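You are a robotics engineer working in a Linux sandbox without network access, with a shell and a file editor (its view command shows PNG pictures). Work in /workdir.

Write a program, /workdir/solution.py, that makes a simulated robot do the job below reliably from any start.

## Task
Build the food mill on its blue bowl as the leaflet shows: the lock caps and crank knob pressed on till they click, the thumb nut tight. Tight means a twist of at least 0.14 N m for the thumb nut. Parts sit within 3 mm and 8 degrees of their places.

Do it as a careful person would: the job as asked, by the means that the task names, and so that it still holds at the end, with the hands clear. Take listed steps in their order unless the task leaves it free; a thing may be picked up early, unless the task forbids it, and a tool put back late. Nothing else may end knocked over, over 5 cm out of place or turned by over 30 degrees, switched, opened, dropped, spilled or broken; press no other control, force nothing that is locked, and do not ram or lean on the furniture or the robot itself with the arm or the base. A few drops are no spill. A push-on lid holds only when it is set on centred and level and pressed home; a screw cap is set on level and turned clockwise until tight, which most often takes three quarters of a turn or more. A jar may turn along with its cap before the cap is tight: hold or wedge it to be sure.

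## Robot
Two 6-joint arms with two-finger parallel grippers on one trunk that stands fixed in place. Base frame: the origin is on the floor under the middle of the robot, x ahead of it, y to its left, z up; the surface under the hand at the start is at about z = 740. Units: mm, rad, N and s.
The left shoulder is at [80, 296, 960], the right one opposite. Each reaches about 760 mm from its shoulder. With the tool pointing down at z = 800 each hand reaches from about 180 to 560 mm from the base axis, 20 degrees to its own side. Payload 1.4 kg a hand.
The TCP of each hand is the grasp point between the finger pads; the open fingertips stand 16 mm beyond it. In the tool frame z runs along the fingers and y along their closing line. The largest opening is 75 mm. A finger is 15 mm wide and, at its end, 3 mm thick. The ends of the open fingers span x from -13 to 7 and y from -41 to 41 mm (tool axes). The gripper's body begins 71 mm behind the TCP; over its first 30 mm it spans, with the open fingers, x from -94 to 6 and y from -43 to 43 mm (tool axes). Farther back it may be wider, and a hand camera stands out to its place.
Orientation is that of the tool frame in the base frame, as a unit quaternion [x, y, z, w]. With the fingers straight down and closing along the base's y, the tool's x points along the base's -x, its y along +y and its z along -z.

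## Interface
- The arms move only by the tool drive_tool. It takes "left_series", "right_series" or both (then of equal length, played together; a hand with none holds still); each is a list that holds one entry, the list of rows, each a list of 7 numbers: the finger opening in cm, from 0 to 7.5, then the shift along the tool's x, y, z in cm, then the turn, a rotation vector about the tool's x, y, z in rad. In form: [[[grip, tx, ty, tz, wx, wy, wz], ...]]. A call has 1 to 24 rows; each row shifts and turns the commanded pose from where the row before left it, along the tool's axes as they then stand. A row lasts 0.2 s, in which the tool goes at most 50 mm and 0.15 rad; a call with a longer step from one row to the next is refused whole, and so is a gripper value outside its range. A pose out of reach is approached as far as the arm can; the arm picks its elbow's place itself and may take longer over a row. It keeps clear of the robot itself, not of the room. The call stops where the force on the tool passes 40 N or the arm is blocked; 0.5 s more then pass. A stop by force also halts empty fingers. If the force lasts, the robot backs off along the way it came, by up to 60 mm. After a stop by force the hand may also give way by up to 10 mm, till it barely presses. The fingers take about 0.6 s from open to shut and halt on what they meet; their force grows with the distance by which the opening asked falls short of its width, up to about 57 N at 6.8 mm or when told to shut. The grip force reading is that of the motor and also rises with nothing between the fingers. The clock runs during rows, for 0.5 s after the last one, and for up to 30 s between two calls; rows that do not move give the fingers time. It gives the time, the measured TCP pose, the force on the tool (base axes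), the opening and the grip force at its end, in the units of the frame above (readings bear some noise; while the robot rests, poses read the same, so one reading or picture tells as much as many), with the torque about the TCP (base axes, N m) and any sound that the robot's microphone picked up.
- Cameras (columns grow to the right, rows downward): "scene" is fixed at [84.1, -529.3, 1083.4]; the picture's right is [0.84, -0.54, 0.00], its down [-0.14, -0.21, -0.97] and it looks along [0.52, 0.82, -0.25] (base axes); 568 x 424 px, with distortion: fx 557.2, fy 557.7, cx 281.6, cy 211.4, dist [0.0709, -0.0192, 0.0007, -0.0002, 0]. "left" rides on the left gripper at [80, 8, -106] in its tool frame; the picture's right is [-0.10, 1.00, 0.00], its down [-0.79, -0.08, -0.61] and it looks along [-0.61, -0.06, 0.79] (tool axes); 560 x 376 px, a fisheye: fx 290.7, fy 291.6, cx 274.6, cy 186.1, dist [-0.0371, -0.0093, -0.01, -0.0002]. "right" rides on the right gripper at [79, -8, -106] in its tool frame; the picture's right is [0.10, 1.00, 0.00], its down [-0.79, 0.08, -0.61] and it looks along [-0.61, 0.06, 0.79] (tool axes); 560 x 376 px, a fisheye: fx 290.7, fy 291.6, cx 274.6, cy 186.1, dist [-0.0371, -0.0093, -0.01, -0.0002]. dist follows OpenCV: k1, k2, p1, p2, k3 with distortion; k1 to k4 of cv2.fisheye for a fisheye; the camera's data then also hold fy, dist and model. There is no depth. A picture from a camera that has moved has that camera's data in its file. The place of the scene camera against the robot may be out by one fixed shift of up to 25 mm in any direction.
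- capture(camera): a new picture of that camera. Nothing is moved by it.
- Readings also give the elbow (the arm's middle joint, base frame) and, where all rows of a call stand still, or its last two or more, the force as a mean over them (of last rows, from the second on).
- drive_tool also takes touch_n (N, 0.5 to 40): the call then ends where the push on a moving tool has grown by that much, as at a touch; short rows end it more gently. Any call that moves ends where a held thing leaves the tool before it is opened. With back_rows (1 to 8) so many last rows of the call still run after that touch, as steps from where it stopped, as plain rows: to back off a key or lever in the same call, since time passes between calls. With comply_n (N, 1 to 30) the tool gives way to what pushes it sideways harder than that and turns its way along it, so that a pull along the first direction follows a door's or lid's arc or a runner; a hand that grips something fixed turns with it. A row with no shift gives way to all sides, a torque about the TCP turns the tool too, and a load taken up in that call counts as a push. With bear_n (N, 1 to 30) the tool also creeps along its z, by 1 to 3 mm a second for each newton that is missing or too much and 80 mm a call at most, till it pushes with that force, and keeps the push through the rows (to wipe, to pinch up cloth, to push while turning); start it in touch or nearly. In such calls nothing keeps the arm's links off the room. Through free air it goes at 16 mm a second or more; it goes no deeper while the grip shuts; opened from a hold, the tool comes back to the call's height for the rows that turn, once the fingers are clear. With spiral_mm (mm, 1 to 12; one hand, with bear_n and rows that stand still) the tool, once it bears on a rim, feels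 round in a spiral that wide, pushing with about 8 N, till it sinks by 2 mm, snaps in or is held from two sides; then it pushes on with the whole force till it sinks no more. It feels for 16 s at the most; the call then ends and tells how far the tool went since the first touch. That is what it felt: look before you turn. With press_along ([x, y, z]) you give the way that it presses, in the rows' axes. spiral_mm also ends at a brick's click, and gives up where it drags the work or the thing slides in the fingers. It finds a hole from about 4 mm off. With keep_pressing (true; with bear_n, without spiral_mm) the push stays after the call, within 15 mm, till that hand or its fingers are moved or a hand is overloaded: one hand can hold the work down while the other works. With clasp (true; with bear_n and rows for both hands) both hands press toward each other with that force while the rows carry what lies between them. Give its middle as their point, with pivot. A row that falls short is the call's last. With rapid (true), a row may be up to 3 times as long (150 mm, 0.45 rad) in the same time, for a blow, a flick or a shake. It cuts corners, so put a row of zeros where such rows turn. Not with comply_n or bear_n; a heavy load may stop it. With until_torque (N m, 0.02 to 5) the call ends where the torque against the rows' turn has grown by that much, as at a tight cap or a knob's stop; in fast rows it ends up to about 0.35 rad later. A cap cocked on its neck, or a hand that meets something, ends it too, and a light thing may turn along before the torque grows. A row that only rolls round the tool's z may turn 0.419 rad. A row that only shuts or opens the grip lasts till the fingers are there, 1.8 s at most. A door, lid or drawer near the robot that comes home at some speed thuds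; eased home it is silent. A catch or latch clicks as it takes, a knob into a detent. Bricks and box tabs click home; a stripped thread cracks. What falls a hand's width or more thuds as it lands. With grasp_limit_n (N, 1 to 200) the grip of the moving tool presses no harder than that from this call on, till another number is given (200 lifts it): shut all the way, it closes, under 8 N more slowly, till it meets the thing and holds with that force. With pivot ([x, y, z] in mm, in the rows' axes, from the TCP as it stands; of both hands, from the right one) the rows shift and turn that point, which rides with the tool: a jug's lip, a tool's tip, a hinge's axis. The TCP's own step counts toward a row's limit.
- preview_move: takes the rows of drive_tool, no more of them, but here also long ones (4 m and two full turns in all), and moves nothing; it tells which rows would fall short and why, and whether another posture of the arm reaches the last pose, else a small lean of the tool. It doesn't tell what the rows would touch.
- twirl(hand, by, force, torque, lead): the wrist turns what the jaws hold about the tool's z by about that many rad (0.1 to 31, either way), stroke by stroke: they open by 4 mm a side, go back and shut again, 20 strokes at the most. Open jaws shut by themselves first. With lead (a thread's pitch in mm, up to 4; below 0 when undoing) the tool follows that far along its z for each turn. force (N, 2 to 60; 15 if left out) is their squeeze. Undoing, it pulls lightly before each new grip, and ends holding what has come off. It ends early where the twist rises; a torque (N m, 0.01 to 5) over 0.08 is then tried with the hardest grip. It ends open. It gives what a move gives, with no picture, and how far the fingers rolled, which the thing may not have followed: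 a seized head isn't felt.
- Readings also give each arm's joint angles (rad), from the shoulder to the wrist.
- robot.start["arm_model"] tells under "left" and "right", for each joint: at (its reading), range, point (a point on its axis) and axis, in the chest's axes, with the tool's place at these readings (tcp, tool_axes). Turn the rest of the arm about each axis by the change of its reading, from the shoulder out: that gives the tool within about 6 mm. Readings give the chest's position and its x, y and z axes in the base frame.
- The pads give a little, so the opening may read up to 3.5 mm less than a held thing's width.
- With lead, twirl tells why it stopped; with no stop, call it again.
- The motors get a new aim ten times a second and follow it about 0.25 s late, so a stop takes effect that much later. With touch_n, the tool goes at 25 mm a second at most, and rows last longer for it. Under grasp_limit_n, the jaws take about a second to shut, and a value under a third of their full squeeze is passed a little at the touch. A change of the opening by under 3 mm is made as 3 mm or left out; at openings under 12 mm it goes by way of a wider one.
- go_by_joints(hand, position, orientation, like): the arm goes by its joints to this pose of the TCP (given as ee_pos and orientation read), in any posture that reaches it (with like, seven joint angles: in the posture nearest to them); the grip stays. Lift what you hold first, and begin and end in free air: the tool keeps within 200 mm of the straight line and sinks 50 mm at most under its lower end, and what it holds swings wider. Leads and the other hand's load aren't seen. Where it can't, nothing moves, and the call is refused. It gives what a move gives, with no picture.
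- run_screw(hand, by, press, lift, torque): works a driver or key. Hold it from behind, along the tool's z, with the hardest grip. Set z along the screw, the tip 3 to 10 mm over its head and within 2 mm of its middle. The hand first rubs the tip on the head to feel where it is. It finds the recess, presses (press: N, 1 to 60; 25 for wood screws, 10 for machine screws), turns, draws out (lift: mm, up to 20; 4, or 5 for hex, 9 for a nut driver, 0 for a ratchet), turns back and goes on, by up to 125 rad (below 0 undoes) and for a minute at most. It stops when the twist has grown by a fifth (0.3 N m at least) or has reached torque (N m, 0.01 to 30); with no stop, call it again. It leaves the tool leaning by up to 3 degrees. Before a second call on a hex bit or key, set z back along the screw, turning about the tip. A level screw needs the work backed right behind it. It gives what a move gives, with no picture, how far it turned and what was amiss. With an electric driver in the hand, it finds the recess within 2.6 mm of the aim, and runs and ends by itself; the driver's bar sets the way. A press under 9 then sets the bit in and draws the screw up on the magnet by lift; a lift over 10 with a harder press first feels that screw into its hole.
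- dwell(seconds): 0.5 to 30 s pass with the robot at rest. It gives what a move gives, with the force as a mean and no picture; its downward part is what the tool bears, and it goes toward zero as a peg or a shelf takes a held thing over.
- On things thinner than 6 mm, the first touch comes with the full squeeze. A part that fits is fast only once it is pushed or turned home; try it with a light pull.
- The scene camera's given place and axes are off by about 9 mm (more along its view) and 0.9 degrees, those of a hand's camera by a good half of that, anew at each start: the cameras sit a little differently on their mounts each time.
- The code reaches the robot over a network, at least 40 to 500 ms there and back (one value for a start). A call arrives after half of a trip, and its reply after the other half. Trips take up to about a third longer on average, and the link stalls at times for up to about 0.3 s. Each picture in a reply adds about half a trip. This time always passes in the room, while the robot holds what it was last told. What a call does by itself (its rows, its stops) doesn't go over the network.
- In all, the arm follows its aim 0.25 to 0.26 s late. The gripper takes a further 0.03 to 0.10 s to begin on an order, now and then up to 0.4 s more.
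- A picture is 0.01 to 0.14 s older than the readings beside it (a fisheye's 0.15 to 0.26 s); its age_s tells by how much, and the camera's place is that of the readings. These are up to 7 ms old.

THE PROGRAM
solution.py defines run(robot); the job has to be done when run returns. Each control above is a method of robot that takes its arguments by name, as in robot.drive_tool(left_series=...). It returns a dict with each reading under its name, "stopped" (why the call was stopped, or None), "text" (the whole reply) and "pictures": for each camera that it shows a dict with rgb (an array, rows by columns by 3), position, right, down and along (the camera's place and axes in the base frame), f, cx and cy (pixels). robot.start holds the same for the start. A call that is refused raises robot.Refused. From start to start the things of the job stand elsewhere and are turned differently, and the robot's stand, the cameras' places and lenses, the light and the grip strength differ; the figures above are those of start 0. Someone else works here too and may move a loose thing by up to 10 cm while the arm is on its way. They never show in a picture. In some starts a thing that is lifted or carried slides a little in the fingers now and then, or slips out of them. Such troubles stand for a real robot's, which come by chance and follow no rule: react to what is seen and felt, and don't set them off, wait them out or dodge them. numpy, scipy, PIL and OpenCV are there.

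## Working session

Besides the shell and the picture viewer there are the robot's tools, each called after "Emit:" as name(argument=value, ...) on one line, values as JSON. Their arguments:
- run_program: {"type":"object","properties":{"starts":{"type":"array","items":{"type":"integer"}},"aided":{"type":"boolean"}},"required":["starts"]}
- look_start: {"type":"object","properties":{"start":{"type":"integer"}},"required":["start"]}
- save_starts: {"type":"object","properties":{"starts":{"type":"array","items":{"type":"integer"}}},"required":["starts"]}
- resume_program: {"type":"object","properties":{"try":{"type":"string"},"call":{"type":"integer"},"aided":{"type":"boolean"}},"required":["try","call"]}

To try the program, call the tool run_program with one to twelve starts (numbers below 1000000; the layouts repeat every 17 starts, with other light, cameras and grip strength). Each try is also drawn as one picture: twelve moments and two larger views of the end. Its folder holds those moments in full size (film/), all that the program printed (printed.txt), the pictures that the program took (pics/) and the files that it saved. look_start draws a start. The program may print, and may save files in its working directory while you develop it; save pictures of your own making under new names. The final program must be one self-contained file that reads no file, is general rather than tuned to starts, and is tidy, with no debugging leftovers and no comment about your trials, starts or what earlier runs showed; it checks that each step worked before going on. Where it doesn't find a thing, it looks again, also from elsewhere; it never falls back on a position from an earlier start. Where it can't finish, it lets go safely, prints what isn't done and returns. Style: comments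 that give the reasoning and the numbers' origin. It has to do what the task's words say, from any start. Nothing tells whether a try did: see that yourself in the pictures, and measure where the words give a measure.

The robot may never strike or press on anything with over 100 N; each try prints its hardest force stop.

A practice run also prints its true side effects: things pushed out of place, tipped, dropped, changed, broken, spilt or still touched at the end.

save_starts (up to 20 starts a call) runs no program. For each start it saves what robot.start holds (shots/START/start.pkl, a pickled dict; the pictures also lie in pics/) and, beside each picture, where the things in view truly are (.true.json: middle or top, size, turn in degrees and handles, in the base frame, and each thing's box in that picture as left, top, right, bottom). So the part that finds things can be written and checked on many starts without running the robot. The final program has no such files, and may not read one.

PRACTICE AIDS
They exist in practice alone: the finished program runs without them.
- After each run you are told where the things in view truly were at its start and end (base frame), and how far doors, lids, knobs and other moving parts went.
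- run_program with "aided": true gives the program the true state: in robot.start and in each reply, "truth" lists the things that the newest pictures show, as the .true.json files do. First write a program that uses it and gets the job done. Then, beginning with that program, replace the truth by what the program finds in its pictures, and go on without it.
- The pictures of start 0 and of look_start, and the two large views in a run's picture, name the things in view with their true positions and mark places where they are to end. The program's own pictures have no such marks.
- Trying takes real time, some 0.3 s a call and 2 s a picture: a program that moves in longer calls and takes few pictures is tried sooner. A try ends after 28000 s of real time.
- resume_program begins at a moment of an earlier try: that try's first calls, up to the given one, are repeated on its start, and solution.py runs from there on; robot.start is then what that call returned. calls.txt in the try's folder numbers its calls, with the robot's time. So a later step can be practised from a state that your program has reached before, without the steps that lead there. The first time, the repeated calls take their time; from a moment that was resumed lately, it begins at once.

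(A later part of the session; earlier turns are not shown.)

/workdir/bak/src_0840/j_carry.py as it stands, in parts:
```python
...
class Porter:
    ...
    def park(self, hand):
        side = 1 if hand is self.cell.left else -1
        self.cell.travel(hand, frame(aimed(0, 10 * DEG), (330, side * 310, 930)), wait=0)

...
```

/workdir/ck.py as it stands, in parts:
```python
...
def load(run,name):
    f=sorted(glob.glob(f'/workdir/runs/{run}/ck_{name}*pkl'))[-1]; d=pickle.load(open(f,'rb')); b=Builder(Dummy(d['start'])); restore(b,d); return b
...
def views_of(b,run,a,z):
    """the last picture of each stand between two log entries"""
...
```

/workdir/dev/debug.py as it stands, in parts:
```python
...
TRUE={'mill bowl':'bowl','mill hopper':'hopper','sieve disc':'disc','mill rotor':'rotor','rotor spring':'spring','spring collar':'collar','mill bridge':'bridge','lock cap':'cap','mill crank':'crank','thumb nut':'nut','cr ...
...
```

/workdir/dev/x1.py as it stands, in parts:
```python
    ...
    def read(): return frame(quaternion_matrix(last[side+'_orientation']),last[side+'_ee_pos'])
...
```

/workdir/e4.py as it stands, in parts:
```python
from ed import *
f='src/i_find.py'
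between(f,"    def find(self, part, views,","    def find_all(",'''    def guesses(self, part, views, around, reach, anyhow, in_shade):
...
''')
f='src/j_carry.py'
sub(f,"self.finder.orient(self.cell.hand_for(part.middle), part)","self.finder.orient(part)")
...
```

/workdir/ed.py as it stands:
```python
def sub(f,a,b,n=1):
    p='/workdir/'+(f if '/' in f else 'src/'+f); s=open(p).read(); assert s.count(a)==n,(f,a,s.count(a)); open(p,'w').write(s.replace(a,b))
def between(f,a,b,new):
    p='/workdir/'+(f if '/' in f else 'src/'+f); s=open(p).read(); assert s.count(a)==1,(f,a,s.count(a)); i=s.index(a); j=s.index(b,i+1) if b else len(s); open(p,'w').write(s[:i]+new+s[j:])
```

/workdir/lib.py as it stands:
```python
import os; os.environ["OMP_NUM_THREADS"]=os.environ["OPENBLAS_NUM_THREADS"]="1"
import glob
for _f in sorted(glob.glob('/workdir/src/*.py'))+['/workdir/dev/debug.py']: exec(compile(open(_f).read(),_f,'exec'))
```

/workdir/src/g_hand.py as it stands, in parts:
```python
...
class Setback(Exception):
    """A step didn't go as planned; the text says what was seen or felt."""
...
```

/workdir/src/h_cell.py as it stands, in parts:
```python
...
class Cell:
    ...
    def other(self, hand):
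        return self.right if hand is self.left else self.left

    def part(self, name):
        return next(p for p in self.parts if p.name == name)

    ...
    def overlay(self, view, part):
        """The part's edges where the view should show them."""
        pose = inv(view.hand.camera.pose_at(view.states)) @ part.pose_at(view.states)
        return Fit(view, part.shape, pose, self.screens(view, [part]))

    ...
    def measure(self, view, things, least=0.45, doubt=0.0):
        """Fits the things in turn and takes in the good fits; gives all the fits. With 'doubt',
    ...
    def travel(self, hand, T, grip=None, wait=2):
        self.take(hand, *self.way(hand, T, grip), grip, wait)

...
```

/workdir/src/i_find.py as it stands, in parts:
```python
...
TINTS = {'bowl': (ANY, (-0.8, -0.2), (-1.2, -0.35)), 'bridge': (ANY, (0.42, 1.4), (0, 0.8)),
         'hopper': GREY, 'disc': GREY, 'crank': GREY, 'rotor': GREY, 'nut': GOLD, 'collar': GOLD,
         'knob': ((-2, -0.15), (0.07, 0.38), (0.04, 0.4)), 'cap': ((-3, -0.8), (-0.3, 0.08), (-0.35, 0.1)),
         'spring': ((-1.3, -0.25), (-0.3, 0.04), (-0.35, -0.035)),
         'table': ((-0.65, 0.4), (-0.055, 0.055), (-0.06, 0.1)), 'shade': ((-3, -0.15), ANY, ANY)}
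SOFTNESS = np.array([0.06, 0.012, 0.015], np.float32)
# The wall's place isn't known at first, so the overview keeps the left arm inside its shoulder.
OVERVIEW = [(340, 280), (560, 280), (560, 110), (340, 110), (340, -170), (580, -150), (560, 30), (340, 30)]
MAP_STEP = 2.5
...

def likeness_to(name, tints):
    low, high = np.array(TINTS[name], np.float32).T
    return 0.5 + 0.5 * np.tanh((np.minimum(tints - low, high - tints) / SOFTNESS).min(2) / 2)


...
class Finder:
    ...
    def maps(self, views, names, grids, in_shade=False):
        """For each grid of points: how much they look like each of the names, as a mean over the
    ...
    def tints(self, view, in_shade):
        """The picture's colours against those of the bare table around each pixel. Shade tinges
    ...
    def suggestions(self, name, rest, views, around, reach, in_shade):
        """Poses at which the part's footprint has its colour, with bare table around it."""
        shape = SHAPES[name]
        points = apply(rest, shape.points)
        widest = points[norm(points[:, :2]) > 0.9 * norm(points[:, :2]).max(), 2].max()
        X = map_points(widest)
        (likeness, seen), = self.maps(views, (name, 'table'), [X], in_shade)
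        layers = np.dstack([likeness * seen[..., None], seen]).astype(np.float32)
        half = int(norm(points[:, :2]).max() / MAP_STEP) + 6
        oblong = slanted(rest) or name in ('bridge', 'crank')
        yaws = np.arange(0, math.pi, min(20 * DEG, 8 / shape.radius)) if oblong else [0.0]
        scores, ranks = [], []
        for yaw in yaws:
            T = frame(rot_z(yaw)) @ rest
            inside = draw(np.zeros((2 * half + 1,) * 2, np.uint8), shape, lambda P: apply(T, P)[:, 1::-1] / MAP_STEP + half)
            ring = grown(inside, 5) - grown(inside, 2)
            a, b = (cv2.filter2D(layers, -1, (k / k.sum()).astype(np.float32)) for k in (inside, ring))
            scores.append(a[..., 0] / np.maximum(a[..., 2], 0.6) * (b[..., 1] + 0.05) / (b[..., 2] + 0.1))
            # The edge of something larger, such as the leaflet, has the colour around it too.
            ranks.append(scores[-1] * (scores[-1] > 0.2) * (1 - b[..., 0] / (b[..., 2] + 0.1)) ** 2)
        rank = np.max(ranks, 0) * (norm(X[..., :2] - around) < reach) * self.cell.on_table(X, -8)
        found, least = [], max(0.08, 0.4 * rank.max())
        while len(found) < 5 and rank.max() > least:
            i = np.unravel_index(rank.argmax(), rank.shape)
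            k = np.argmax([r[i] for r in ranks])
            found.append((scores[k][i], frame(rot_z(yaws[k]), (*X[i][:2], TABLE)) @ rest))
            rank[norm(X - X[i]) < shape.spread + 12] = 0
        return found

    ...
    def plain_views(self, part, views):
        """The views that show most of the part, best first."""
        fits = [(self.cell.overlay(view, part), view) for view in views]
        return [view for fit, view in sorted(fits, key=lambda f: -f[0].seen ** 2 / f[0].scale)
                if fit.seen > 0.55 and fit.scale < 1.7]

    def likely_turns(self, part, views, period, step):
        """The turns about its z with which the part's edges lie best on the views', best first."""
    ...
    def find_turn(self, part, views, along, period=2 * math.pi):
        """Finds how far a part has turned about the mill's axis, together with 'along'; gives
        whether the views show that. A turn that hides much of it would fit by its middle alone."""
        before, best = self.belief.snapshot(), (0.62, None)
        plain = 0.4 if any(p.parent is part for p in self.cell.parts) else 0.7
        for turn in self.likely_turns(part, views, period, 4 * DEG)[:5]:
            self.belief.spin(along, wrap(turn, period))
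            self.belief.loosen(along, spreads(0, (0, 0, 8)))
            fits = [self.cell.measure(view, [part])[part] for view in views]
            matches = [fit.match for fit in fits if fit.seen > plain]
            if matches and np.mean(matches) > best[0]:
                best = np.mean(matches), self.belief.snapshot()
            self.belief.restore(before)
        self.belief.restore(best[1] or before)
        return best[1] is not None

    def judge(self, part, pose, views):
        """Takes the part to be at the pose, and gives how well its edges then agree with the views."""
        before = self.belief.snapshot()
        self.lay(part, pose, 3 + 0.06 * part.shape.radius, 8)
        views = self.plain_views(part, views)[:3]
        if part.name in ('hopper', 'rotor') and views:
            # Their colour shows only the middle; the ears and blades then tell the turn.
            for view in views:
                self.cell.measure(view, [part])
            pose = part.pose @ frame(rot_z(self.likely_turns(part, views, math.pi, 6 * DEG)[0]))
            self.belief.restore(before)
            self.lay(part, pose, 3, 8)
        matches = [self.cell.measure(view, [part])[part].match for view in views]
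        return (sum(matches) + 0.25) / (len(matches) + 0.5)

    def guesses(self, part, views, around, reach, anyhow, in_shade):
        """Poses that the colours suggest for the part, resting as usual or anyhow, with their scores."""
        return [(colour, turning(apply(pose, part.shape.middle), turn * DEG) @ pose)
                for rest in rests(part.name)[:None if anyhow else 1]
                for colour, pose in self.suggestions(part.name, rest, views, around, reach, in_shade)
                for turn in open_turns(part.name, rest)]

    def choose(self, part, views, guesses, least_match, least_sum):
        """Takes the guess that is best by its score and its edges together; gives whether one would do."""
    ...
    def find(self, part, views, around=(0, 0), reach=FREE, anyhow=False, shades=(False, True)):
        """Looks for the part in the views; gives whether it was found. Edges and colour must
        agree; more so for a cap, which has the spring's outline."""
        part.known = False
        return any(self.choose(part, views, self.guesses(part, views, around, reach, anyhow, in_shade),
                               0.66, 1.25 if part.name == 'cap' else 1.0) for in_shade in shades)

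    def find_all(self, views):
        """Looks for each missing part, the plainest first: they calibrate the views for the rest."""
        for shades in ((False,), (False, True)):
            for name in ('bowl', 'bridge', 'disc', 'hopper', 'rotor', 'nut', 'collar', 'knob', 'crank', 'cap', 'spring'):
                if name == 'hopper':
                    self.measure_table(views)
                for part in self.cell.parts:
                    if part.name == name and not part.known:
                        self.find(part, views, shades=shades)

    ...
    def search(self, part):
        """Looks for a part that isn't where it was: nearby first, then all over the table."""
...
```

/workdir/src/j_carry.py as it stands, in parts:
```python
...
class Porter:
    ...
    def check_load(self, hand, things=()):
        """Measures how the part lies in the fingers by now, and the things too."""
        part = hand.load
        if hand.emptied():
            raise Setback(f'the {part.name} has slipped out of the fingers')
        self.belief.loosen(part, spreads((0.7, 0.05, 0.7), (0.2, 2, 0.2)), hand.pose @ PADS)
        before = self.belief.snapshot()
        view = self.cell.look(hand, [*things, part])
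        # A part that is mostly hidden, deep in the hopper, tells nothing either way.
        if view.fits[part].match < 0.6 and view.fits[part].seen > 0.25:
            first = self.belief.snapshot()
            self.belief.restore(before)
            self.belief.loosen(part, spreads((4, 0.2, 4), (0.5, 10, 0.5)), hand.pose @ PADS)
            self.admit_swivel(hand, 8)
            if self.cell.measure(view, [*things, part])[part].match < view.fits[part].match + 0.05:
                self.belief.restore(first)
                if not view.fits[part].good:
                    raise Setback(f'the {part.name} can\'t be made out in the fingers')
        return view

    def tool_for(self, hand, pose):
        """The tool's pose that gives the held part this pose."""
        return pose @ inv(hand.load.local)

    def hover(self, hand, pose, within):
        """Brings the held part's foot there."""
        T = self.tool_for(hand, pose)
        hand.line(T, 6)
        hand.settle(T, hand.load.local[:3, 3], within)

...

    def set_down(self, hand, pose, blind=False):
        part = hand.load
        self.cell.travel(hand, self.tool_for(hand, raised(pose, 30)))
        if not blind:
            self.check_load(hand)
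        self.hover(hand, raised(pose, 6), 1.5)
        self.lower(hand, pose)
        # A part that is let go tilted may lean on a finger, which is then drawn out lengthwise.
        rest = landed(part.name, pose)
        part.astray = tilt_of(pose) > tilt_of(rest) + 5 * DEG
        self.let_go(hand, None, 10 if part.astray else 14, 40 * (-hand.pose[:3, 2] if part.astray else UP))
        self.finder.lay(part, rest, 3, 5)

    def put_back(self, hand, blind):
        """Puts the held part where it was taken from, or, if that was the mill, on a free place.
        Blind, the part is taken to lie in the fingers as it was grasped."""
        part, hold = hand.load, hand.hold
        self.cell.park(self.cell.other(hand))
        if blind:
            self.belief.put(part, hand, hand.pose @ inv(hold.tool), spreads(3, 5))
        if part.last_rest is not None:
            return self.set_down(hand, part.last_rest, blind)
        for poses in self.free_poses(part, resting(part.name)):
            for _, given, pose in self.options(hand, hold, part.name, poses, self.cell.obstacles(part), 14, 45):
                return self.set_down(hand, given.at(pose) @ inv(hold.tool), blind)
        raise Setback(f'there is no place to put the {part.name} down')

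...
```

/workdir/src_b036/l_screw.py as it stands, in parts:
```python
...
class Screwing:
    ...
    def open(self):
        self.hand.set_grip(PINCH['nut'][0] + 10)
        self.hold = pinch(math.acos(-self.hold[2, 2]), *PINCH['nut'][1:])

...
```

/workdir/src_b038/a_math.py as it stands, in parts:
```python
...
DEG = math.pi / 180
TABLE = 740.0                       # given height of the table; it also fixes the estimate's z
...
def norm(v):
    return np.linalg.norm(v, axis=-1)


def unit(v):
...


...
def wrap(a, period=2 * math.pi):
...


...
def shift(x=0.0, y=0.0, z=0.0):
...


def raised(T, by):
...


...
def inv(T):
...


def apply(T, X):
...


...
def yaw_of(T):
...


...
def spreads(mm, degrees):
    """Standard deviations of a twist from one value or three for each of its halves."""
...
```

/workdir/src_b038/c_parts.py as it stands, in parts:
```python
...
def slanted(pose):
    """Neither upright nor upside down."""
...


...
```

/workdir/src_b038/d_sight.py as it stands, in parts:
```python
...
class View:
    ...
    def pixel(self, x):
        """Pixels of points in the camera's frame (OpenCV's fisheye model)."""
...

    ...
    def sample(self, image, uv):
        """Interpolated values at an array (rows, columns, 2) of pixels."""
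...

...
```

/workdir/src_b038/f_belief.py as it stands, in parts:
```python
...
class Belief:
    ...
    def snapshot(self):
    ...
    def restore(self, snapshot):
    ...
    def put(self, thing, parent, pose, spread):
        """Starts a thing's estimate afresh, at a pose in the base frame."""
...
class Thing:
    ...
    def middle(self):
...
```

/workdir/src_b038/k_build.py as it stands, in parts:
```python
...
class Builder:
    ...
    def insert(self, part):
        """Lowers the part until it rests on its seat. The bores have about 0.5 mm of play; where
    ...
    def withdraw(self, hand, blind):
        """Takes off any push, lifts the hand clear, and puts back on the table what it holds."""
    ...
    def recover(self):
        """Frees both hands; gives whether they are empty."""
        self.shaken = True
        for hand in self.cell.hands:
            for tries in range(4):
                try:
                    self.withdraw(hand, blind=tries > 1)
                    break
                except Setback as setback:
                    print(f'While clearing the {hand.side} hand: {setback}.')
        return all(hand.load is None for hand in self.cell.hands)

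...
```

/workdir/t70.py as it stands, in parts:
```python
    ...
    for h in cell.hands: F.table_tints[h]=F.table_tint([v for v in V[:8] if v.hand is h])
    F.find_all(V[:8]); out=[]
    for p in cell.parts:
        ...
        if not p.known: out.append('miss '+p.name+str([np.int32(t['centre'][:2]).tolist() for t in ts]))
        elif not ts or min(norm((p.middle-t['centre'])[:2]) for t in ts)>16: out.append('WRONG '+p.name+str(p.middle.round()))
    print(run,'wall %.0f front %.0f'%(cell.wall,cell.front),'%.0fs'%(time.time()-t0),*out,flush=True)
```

View /workdir/v/a.png

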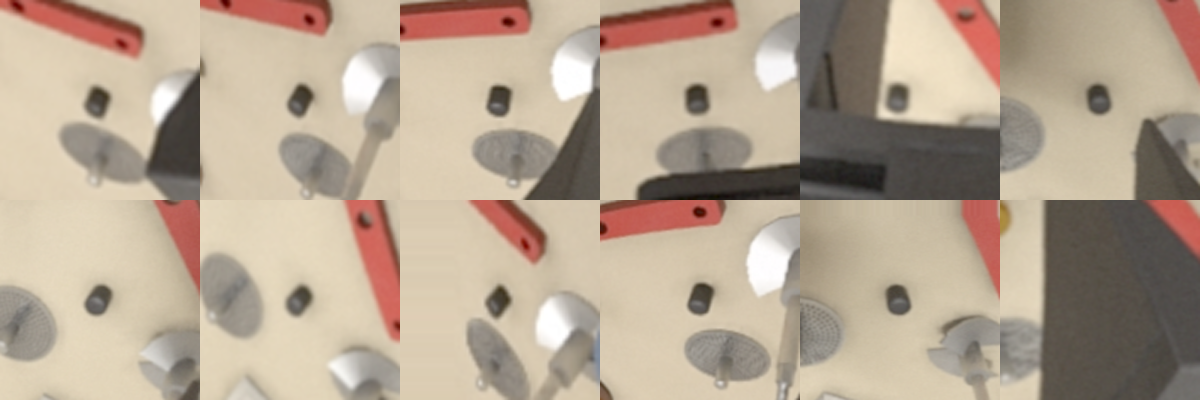

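View /workdir/v/b.png

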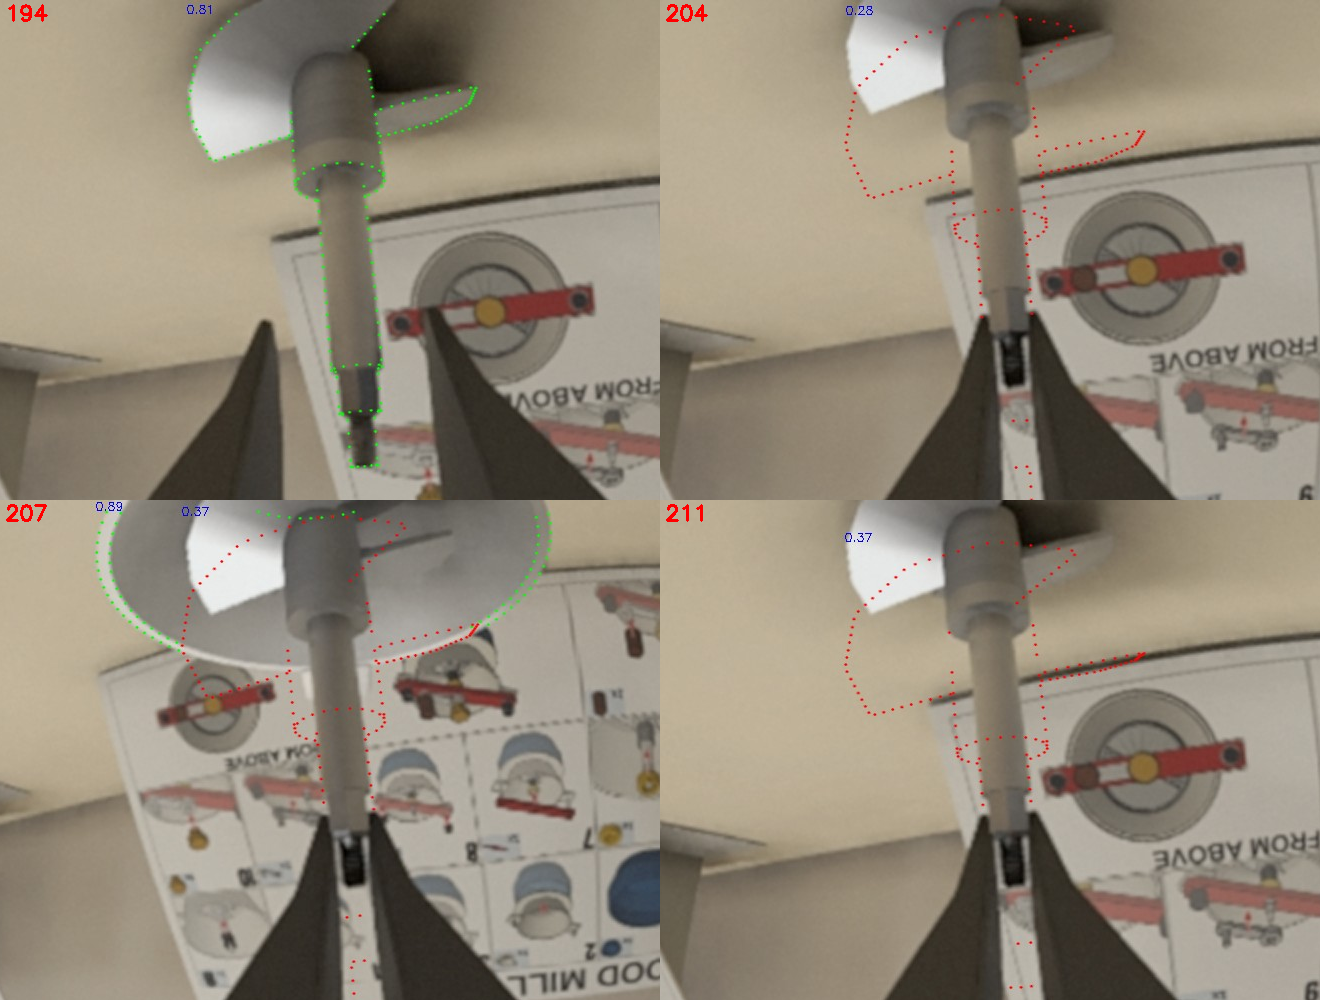

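```bash
cd /workdir && python t81.py 040_start70 cap 326 -90 0 36; python - <<'EOF'
import sys; sys.path.insert(0,'/workdir')
from ck import *
b=load('040_start70','end'); print(b.cell.front,b.cell.wall)
for p in b.cell.parts: print(p.name,p.known,p.middle.round())
EOF
```

```text
14 [('cap', array([584., -71., 748.])), ('cap', array([0., 0., 8.]))]
False [326. -90. 740.] col 0.00 m 0.83 4
True [326. -90. 740.] col 0.00 m 0.83 4
302.5 492.5
bowl True [561. 146. 771.]
hopper True [589. 351. 786.]
disc True [ 653. -118.  754.]
rotor True [599.  10. 790.]
spring True [326. -89. 749.]
collar True [460. 419. 745.]
bridge True [492. -75. 746.]
cap True [584. -71. 748.]
cap False [0. 0. 8.]
crank True [473. 244. 753.]
nut True [ 526. -173.  751.]
knob True [405. 297. 751.]
```

View /workdir/v/a.png

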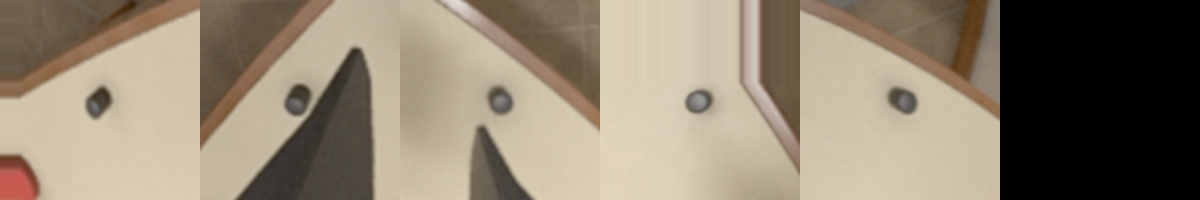

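```bash
cd /workdir && ls -d runs/*/ | while read d; do [ -f $d/log.pkl ] && ls $d/ck_1_* >/dev/null 2>&1 && basename $d; done | tr '\n' ' '; cat > t82.py <<'EOF'
# cap or spring? features at the true places
from ck import *
import re
for run in sys.argv[1:]:
    try: b=load(run,'end' if run=='040_start70' else '1_')
    except Exception as e: print(run,'skip',repr(e)[:50]); continue
    F=b.finder; c=b.cell
    n=36 if run=='040_start70' else int(re.search(r'ck_1_(\d+)',glob.glob(f'runs/{run}/ck_1_*')[0])[1])
    try: V=views_of(b,run,0,n)
    except Exception as e: print(run,'skip',repr(e)[:50]); continue
    T={}
    for v in V:
        for t in v.truth or []:
            if TRUE.get(t['name']) in('cap','spring'): T[(t['name'],tuple(np.round(np.array(t['centre'])/20)))]=t
    trio=[p for p in c.parts if p.name in('cap','spring')]
    off=np.median([p.middle-min((t['centre'] for v in V for t in v.truth if TRUE.get(t['name'])==p.name),key=lambda x:norm(x-p.middle)) for p in c.parts if p.name in('nut','collar','knob') ],0)
    for p in trio: p.known=False
    before=b.belief.snapshot(); out=[]
    for t in T.values():
        pose=shift(*(t['centre']+off)[:2],TABLE); f=[]
        for p in (c.part('spring'),c.part('cap')):
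            b.belief.restore(before); f.append(F.judge(p,pose,V))
        W=[];S=[]
        for v in F.plain_views(p,V):
            fit=c.overlay(v,p); eye=inv(fit.pose)[:3,3]
            if abs(unit(eye)[2])>0.93: continue
            a=math.atan2(eye[1],eye[0])+np.linspace(-.9,.9,7)
            X=np.array([[(7.6*math.cos(x),7.6*math.sin(x),z) for x in a] for z in np.linspace(4,12,9)])
            s=v.sample(F.tints(v,False),v.pixel(apply(fit.pose,X)))
            W.append(np.median(s.reshape(-1,3),0)); S.append(s[...,0].std(0).mean())
        W=np.median(W,0) if W else np.zeros(3)
        out.append((TRUE[t['name']],f[0]-f[1],W[0],np.median(S) if S else 0,len(S)))
    out.sort(key=lambda o:o[0])
    print(run[1:3]+run[-2:],' | '.join('%s %+.2f %+.2f %.2f %d'%(o[0][0],*o[1:]) for o in out),flush=True)
EOF
```

```text
025_start38 028_start34 028_start35 028_start36 028_start37 028_start38 028_start39 028_start40 028_start41 028_start42 028_start43 028_start44 028_start45 036_start46 036_start47 036_start48 036_start49 036_start50 036_start51 036_start52 036_start53 036_start54 036_start55 036_start56 036_start57 037_start58 037_start59 037_start60 037_start61 037_start62 037_start63 037_start64 037_start65 037_start66 037_start67 037_start68 037_start69 040_start71 040_start72 040_start73 040_start74 040_start75 040_start76 040_start77 040_start78 040_start79 040_start80 040_start81 
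```

```bash
cd /workdir && (timeout 570 python t82.py $(cd runs; ls -d 040* 037*) > m1.txt 2>&1 & timeout 570 python t82.py $(cd runs; ls -d 036* 028*) > m2.txt 2>&1; wait); cat m1.txt m2.txt | cut -c1-120
```

```text
3758 c -0.11 -1.53 0.05 4 | c -0.06 -1.49 0.09 3 | s +0.05 -0.87 0.04 1
3759 c -0.04 -1.56 0.06 4 | c -0.02 -1.53 0.07 4 | s -0.01 -0.84 0.05 2
3760 c -0.06 -1.56 0.07 1 | c -0.02 -1.40 0.07 3 | s -0.01 -0.80 0.07 3
3761 c -0.11 -1.55 0.07 1 | c -0.14 -1.38 0.09 4 | s -0.01 -0.88 0.07 3
3762 c +0.03 -1.41 0.08 4 | c -0.09 -1.51 0.06 4 | s -0.01 -0.60 0.06 4
3763 c -0.10 -1.54 0.07 4 | c -0.31 -1.57 0.05 4 | s -0.08 -0.70 0.06 4
3764 c -0.08 -1.30 0.08 3 | c +0.02 -1.44 0.07 6 | s +0.08 -0.84 0.07 1
3765 c -0.00 -1.62 0.07 5 | c -0.06 -1.51 0.08 1 | s +0.02 -0.84 0.11 6
3766 c -0.07 -1.54 0.06 3 | c -0.06 -1.42 0.10 3 | s -0.00 -0.83 0.05 4
3767 c -0.05 -1.52 0.07 5 | c -0.05 -1.48 0.05 3 | s +0.03 -0.96 0.10 4
3768 c -0.03 -1.60 0.06 7 | c -0.08 -1.39 0.08 3 | s +0.04 -0.86 0.08 1
3769 c -0.08 -1.52 0.06 6 | c -0.08 -1.53 0.08 1 | s -0.06 -0.88 0.05 3
4070 c +0.00 -1.40 0.13 4 | c -0.14 -1.55 0.06 8 | s +0.03 -0.95 0.06 1
4071 c -0.05 -1.61 0.04 2 | c -0.09 -1.52 0.07 4 | s +0.03 -0.75 0.07 5
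4072 c -0.06 -1.57 0.07 8 | c -0.13 -1.55 0.05 5 | s +0.06 -0.68 0.07 3
4073 c -0.09 -1.51 0.05 5 | c -0.08 -1.60 0.07 3 | s -0.01 -0.82 0.07 4
4074 c -0.09 -1.54 0.05 3 | c -0.14 -1.53 0.05 3 | s +0.13 -0.71 0.05 2
4075 c -0.08 -1.57 0.06 5 | c -0.05 -1.48 0.08 3 | s +0.07 -0.98 0.06 1
4076 c -0.14 -1.55 0.07 9 | c -0.04 -1.56 0.07 6 | s +0.04 -0.85 0.09 4
4077 c -0.02 -1.54 0.09 1 | c -0.07 -1.49 0.08 3 | s -0.06 -0.76 0.08 4
4078 c -0.13 -1.53 0.06 1 | c -0.06 -1.35 0.10 4 | s -0.03 -0.77 0.05 3
4079 c -0.05 -1.39 0.08 4 | c -0.08 -1.46 0.06 4 | s +0.03 -0.64 0.07 3
4080 c -0.11 -1.38 0.08 5 | c -0.17 -1.59 0.08 4 | s +0.03 -0.67 0.07 4
4081 c -0.08 -1.36 0.07 3 | c -0.10 -1.55 0.05 7 | s +0.08 -0.81 0.05 1
2834 c -0.02 -1.51 0.05 7 | c -0.02 -1.30 0.08 3 | s +0.00 -1.00 0.12 1
2835 c -0.17 -1.52 0.06 9 | c -0.07 -1.42 0.12 2 | s -0.04 -0.79 0.06 4
2836 c -0.03 -1.61 0.05 3 | c -0.12 -1.55 0.05 5 | s +0.00 -1.12 0.11 1
2837 c -0.07 -1.37 0.06 3 | c -0.07 -1.54 0.07 6 | s -0.01 -0.83 0.06 7
2838 c -0.02 -1.58 0.07 6 | c -0.13 -1.60 0.05 6 | s -0.02 -0.72 0.06 5
2839 c -0.08 -1.51 0.07 4 | c -0.05 -1.49 0.07 2 | s -0.03 -0.73 0.04 3
2840 c -0.13 -1.69 0.05 3 | c -0.14 -1.63 0.05 2 | s -0.04 -0.83 0.06 2
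2841 c -0.06 -1.63 0.06 5 | c -0.04 -1.47 0.09 3 | s -0.03 -0.97 0.07 1
2842 c -0.03 -1.44 0.09 6 | c -0.05 -1.52 0.06 5 | s -0.01 -0.74 0.07 2
2843 c -0.03 -1.56 0.08 2 | c -0.01 -1.37 0.09 4 | s +0.10 -0.74 0.07 4
2844 c -0.11 -1.57 0.08 1 | c -0.03 -1.46 0.09 4 | s +0.01 -0.94 0.08 3
2845 c -0.06 -1.39 0.09 4 | c -0.07 -1.50 0.07 4 | s +0.00 -0.70 0.04 4
3646 c -0.13 -1.42 0.08 4 | c -0.17 -1.51 0.06 5 | s -0.04 -0.57 0.05 4
3647 c -0.05 -1.50 0.07 2 | c -0.05 -1.53 0.05 7 | s +0.02 -0.84 0.04 1
3648 c +0.02 -1.49 0.08 5 | c -0.06 -1.40 0.07 1 | s -0.02 -0.81 0.07 6
3649 c -0.05 -1.52 0.14 3 | c -0.05 -1.42 0.08 3 | s +0.03 -0.85 0.05 4
3650 c -0.03 -1.47 0.09 5 | c -0.00 -1.55 0.07 2 | s -0.03 -0.84 0.09 4
3651 c +0.01 -1.56 0.06 7 | c -0.05 -1.42 0.07 3 | s -0.02 -0.90 0.07 1
3652 c -0.13 -1.53 0.07 57 | c -0.08 -1.44 0.11 13 | s -0.08 -0.84 0.07 23
3653 c -0.02 -1.42 0.12 3 | c -0.15 -1.53 0.06 5 | s +0.09 -1.05 0.05 1
3654 c -0.05 -1.59 0.05 2 | c -0.13 -1.49 0.07 4 | s +0.00 -0.74 0.07 5
3655 c +0.03 -1.53 0.09 7 | c -0.09 -1.57 0.05 6 | s +0.04 -0.81 0.05 3
3656 c -0.10 -1.51 0.05 4 | c -0.06 -1.51 0.07 2 | s -0.03 -0.71 0.06 4
3657 c -0.12 -1.60 0.05 2 | c -0.13 -1.51 0.04 3 | s -0.01 -0.75 0.05 2
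```

```bash
cd /workdir && cat > e5.py <<'EOF'
from ed import *
f='src/i_find.py'
sub(f,'''        (likeness, seen), = self.maps(views, (name, 'table'), [X], in_shade)
''','''        # Where its top glints, a cap has the spring's colour.
        tint = 'cap spring' if name in TWINS and not slanted(rest) else name
        (likeness, seen), = self.maps(views, (tint, 'table'), [X], in_shade)
''')
sub(f,'''def likeness_to(name, tints):
    low, high = np.array(TINTS[name], np.float32).T
    return 0.5 + 0.5 * np.tanh((np.minimum(tints - low, high - tints) / SOFTNESS).min(2) / 2)
''','''def likeness_to(names, tints):
    """How well each pixel has one of the named colours, from 0 to 1."""
    bounds = [np.array(TINTS[name], np.float32).T for name in names.split()]
    within = np.max([(np.minimum(tints - low, high - tints) / SOFTNESS).min(2) for low, high in bounds], 0)
    return 0.5 + 0.5 * np.tanh(within / 2)
''')
sub(f,"SOFTNESS = np.array([0.06, 0.012, 0.015], np.float32)\n","SOFTNESS = np.array([0.06, 0.012, 0.015], np.float32)\nTWINS = ('cap', 'spring')           # nearly the same in outline\n")
sub(f,'''        return (sum(matches) + 0.25) / (len(matches) + 0.5)
''','''        if part.name in TWINS and not slanted(pose) and self.is_its_twin(part, views):
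            return 0.0
        return (sum(matches) + 0.25) / (len(matches) + 0.5)

    def is_its_twin(self, part, views):
        """Goes by the brightness of the side: a cap's is under -1.3, the spring's over -1.1."""
        sides = []
        for view in views:
            T = self.belief.between(view.hand.camera, part, view.states)[0]
            eye = inv(T)[:3, 3]
            if abs(unit(eye)[2]) < 0.93:
                bearings = math.atan2(eye[1], eye[0]) + np.linspace(-0.9, 0.9, 7)
                X = np.array([[(7.6 * math.cos(a), 7.6 * math.sin(a), z) for a in bearings] for z in range(4, 13)])
                sides.append(np.median(view.sample(self.tints(view, False), view.pixel(apply(T, X)))[..., 0]))
        return bool(sides) and (np.median(sides) < -1.2) != (part.name == 'cap')
''')
between(f,'''        """Looks for the part in the views; gives whether it was found. Edges''',"    def find_all(",'''        """Looks for the part in the views; gives whether it was found. Edges and colour must agree."""
        part.known = False
        return any(self.choose(part, views, self.guesses(part, views, around, reach, anyhow, in_shade), 0.66, 1.0)
                   for in_shade in shades)

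''')
sub(f,"        plain = 0.4 if any(p.parent is part for p in self.cell.parts) else 0.7\n        for turn in self.likely_turns(part, views, period, 4 * DEG)[:5]:",
"        plain = 0.4 if part.name == 'bridge' or any(p.parent is part for p in self.cell.parts) else 0.7\n        for turn in self.likely_turns(part, views, period, 4 * DEG)[:5]:")
f='src/j_carry.py'
between(f,"            if self.cell.measure(view, [*things, part])[part].match < view.fits[part].match + 0.05:","        return view\n",'''            wider = self.cell.measure(view, [*things, part])[part]
            if not wider.good or wider.match < view.fits[part].match + 0.05:
                self.belief.restore(first)
                if not view.fits[part].good:
                    raise Setback(f'the {part.name} can\\'t be made out in the fingers')
''')
sub(f,'''    def set_down(self, hand, pose, blind=False):
        part = hand.load
        self.cell.travel(hand, self.tool_for(hand, raised(pose, 30)))
        if not blind:
            self.check_load(hand)
        self.hover(hand, raised(pose, 6), 1.5)
''','''    def set_down(self, hand, pose, blind=False):
        """Blind, it allows for a part that has slid down as far as it can: 30 mm, for the rotor."""
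        part = hand.load
        self.cell.travel(hand, self.tool_for(hand, raised(pose, 60 if blind else 30)))
        if not blind:
            self.check_load(hand)
        self.hover(hand, raised(pose, 36 if blind else 6), 1.5)
''')
sub(f,'''        Blind, the part is taken to lie in the fingers as it was grasped."""
        part, hold = hand.load, hand.hold
        self.cell.park(self.cell.other(hand))
        if blind:
            self.belief.put(part, hand, hand.pose @ inv(hold.tool), spreads(3, 5))
''','''        Blind, the part is taken to lie in the fingers as it was grasped."""
        part, hold = hand.load, hand.hold
        self.cell.park(self.cell.other(hand))
        if blind:
            self.belief.put(part, hand, hand.pose @ inv(hold.tool), spreads(3, 5))
        else:
            self.check_load(hand)
''')
f='src/k_build.py'
sub(f,"self.withdraw(hand, blind=tries > 1)","self.withdraw(hand, blind=tries > 0)")
EOF
python e5.py && cat > t83.py <<'EOF'
exec(open('/workdir/t70.py').read().replace("elif not ts or min","elif p.name in('hopper','rotor') and abs(wrap(yaw_of(p.pose)/DEG-ts[0]['yaw'],180))>10: out.append('YAW '+p.name)\n        elif not ts or min"))
EOF
(timeout 575 python t83.py 0 $(cd runs; ls -d 040* 037*) > m1.txt 2>&1 & timeout 575 python t83.py 0 $(cd runs; ls -d 036* 028*) > m2.txt 2>&1; wait); cat m1.txt m2.txt | cut -c1-120 | awk 'NF>6'; cat m1.txt m2.txt | wc -l
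```

```text
037_start61 wall 422 front 232 13s miss cap[[302, 202], [308, 29]]
040_start76 wall 458 front 268 17s miss rotor[[564, -33], [595, 40]]
040_start78 wall 422 front 232 13s miss cap[[302, 202], [308, 29]]
040_start79 wall 492 front 300 12s WRONG spring[388. 241. 750.] miss cap[[389, 241], [322, 121]]
028_start37 wall 495 front 372 11s miss disc[[715, -166]]
48
```

```bash
cd /workdir && cat > t84.py <<'EOF'
src=open('/workdir/t70.py').read()
src=src.replace("    F.find_all(V[:8])","""    j=F.judge; tw=F.is_its_twin; ch=F.choose
    def judge(p,pose,views):
        m=j(p,pose,views)
        if p.name in TWINS: print('  ',p.name,pose[:2,3].round(),'m %.2f'%m,[round(float(unit(inv(F.belief.between(v.hand.camera,p,v.states)[0])[:3,3])[2]),2) for v in F.plain_views(p,views)])
        return m
    def choose(p,views,g,*a):
        if p.name in TWINS: print(p.name,[round(float(s),2) for s,_ in g])
        return ch(p,views,g,*a)
    F.judge=judge; F.choose=choose
    F.find_all(V[:8])""")
exec(src)
EOF
timeout 200 python t84.py 0 040_start79 040_start78
```

```text
cap [0.66, 0.58, 0.58, 0.49, 0.45]
   cap [388. 240.] m 0.00 [0.9, 0.91, 0.6, 0.64]
   cap [320. 118.] m 0.86 [0.97, 0.75, 0.81, 0.87, 0.68]
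   cap [452. 258.] m 0.00 [0.98, 0.84, 0.82, 0.57]
   cap [525. 210.] m 0.00 [0.88, 0.74, 0.76]
   cap [485. 180.] m 0.00 [0.89, 0.96, 0.81, 0.64]
cap [0.67, 0.58, 0.52, 0.44, 0.4]
   cap [385. 240.] m 0.00 [0.9, 0.91, 0.6, 0.64]
   cap [450. 258.] m 0.00 [0.98, 0.83, 0.82, 0.57]
   cap [522. 208.] m 0.00 [0.88, 0.76]
   cap [490. 188.] m 0.00 [0.89, 0.8, 0.95]
   cap [540. 490.] m 0.00 [0.74, 0.66]
spring [0.62, 0.53, 0.48, 0.4, 0.38]
   spring [385. 240.] m 0.78 [0.9, 0.91, 0.6, 0.64]
   spring [450. 258.] m 0.78 [0.98, 0.84, 0.82, 0.57]
   spring [522. 210.] m 0.49 [0.88, 0.77]
   spring [480. 170.] m 0.40 [0.97, 0.89, 0.65, 0.67]
   spring [610. 482.] m 0.44 [0.68]
cap [0.58, 0.51, 0.43, 0.4, 0.39]
   cap [450. 258.] m 0.00 [0.98, 0.83, 0.82, 0.57]
   cap [520. 208.] m 0.00 [0.88, 0.76, 0.74]
   cap [488. 185.] m 0.00 [0.89, 0.8, 0.96, 0.63]
   cap [538. 490.] m 0.00 [0.73, 0.66]
   cap [610. 485.] m 0.00 [0.68]
cap [0.58, 0.46, 0.52, 0.45, 0.5]
   cap [450. 258.] m 0.00 [0.98, 0.83, 0.82, 0.57]
   cap [520. 208.] m 0.00 [0.88, 0.76, 0.74]
   cap [370. 492.] m 0.00 [0.79]
   cap [682. 488.] m 0.00 [0.61]
   cap [428. 492.] m 0.00 [0.75, 0.79]
040_start79 wall 492 front 300 12s WRONG spring[388. 241. 750.] miss cap[[389, 241], [322, 121]]
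cap [0.69, 0.67, 0.66, 0.36, 0.36]
   cap [300. 202.] m 0.85 [0.99, 0.95, 0.63]
   cap [308.  30.] m 0.00 [0.93, 0.91, 0.76, 0.74]
   cap [ 418. -125.] m 0.00 [0.85, 0.84, 0.67]
   cap [625. 415.] m 0.00 [0.64]
   cap [445. 420.] m 0.00 [0.83, 0.78]
cap [0.66, 0.67, 0.37, 0.37, 0.33]
   cap [305.  30.] m 0.00 [0.93, 0.91, 0.76, 0.74]
   cap [ 418. -125.] m 0.00 [0.85, 0.84, 0.67]
   cap [625. 415.] m 0.00 [0.64]
   cap [445. 420.] m 0.00 [0.83, 0.78]
   cap [412.  40.] m 0.00 [0.82, 0.89, 0.7, 0.85, 0.7]
spring [0.6, 0.59, 0.36, 0.36, 0.31]
   spring [ 415. -125.] m 0.84 [0.85, 0.84, 0.67]
   spring [305.  30.] m 0.76 [0.93, 0.91, 0.76, 0.74]
   spring [622. 412.] m 0.59 [0.64]
   spring [445. 418.] m 0.43 [0.84, 0.79]
   spring [402.  80.] m 0.40 [0.88, 0.8, 0.75, 0.65, 0.67]
cap [0.67, 0.36, 0.37, 0.31, 0.33]
   cap [305.  30.] m 0.00 [0.93, 0.91, 0.76, 0.74]
   cap [625. 415.] m 0.00 [0.64]
   cap [445. 420.] m 0.00 [0.83, 0.78]
   cap [412.  40.] m 0.00 [0.89, 0.82, 0.7, 0.84, 0.7]
   cap [405.  82.] m 0.00 [0.88, 0.8, 0.75, 0.65]
cap [0.68, 0.59, 0.57, 0.55, 0.58]
   cap [305.  30.] m 0.00 [0.93, 0.91, 0.76, 0.74]
   cap [252. 425.] m 0.00 [0.9]
   cap [445. 420.] m 0.00 [0.83, 0.78]
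   cap [308. 425.] m 0.00 [0.89]
   cap [362. 422.] m 0.00 [0.86]
040_start78 wall 422 front 232 13s miss cap[[302, 202], [308, 29]]
```

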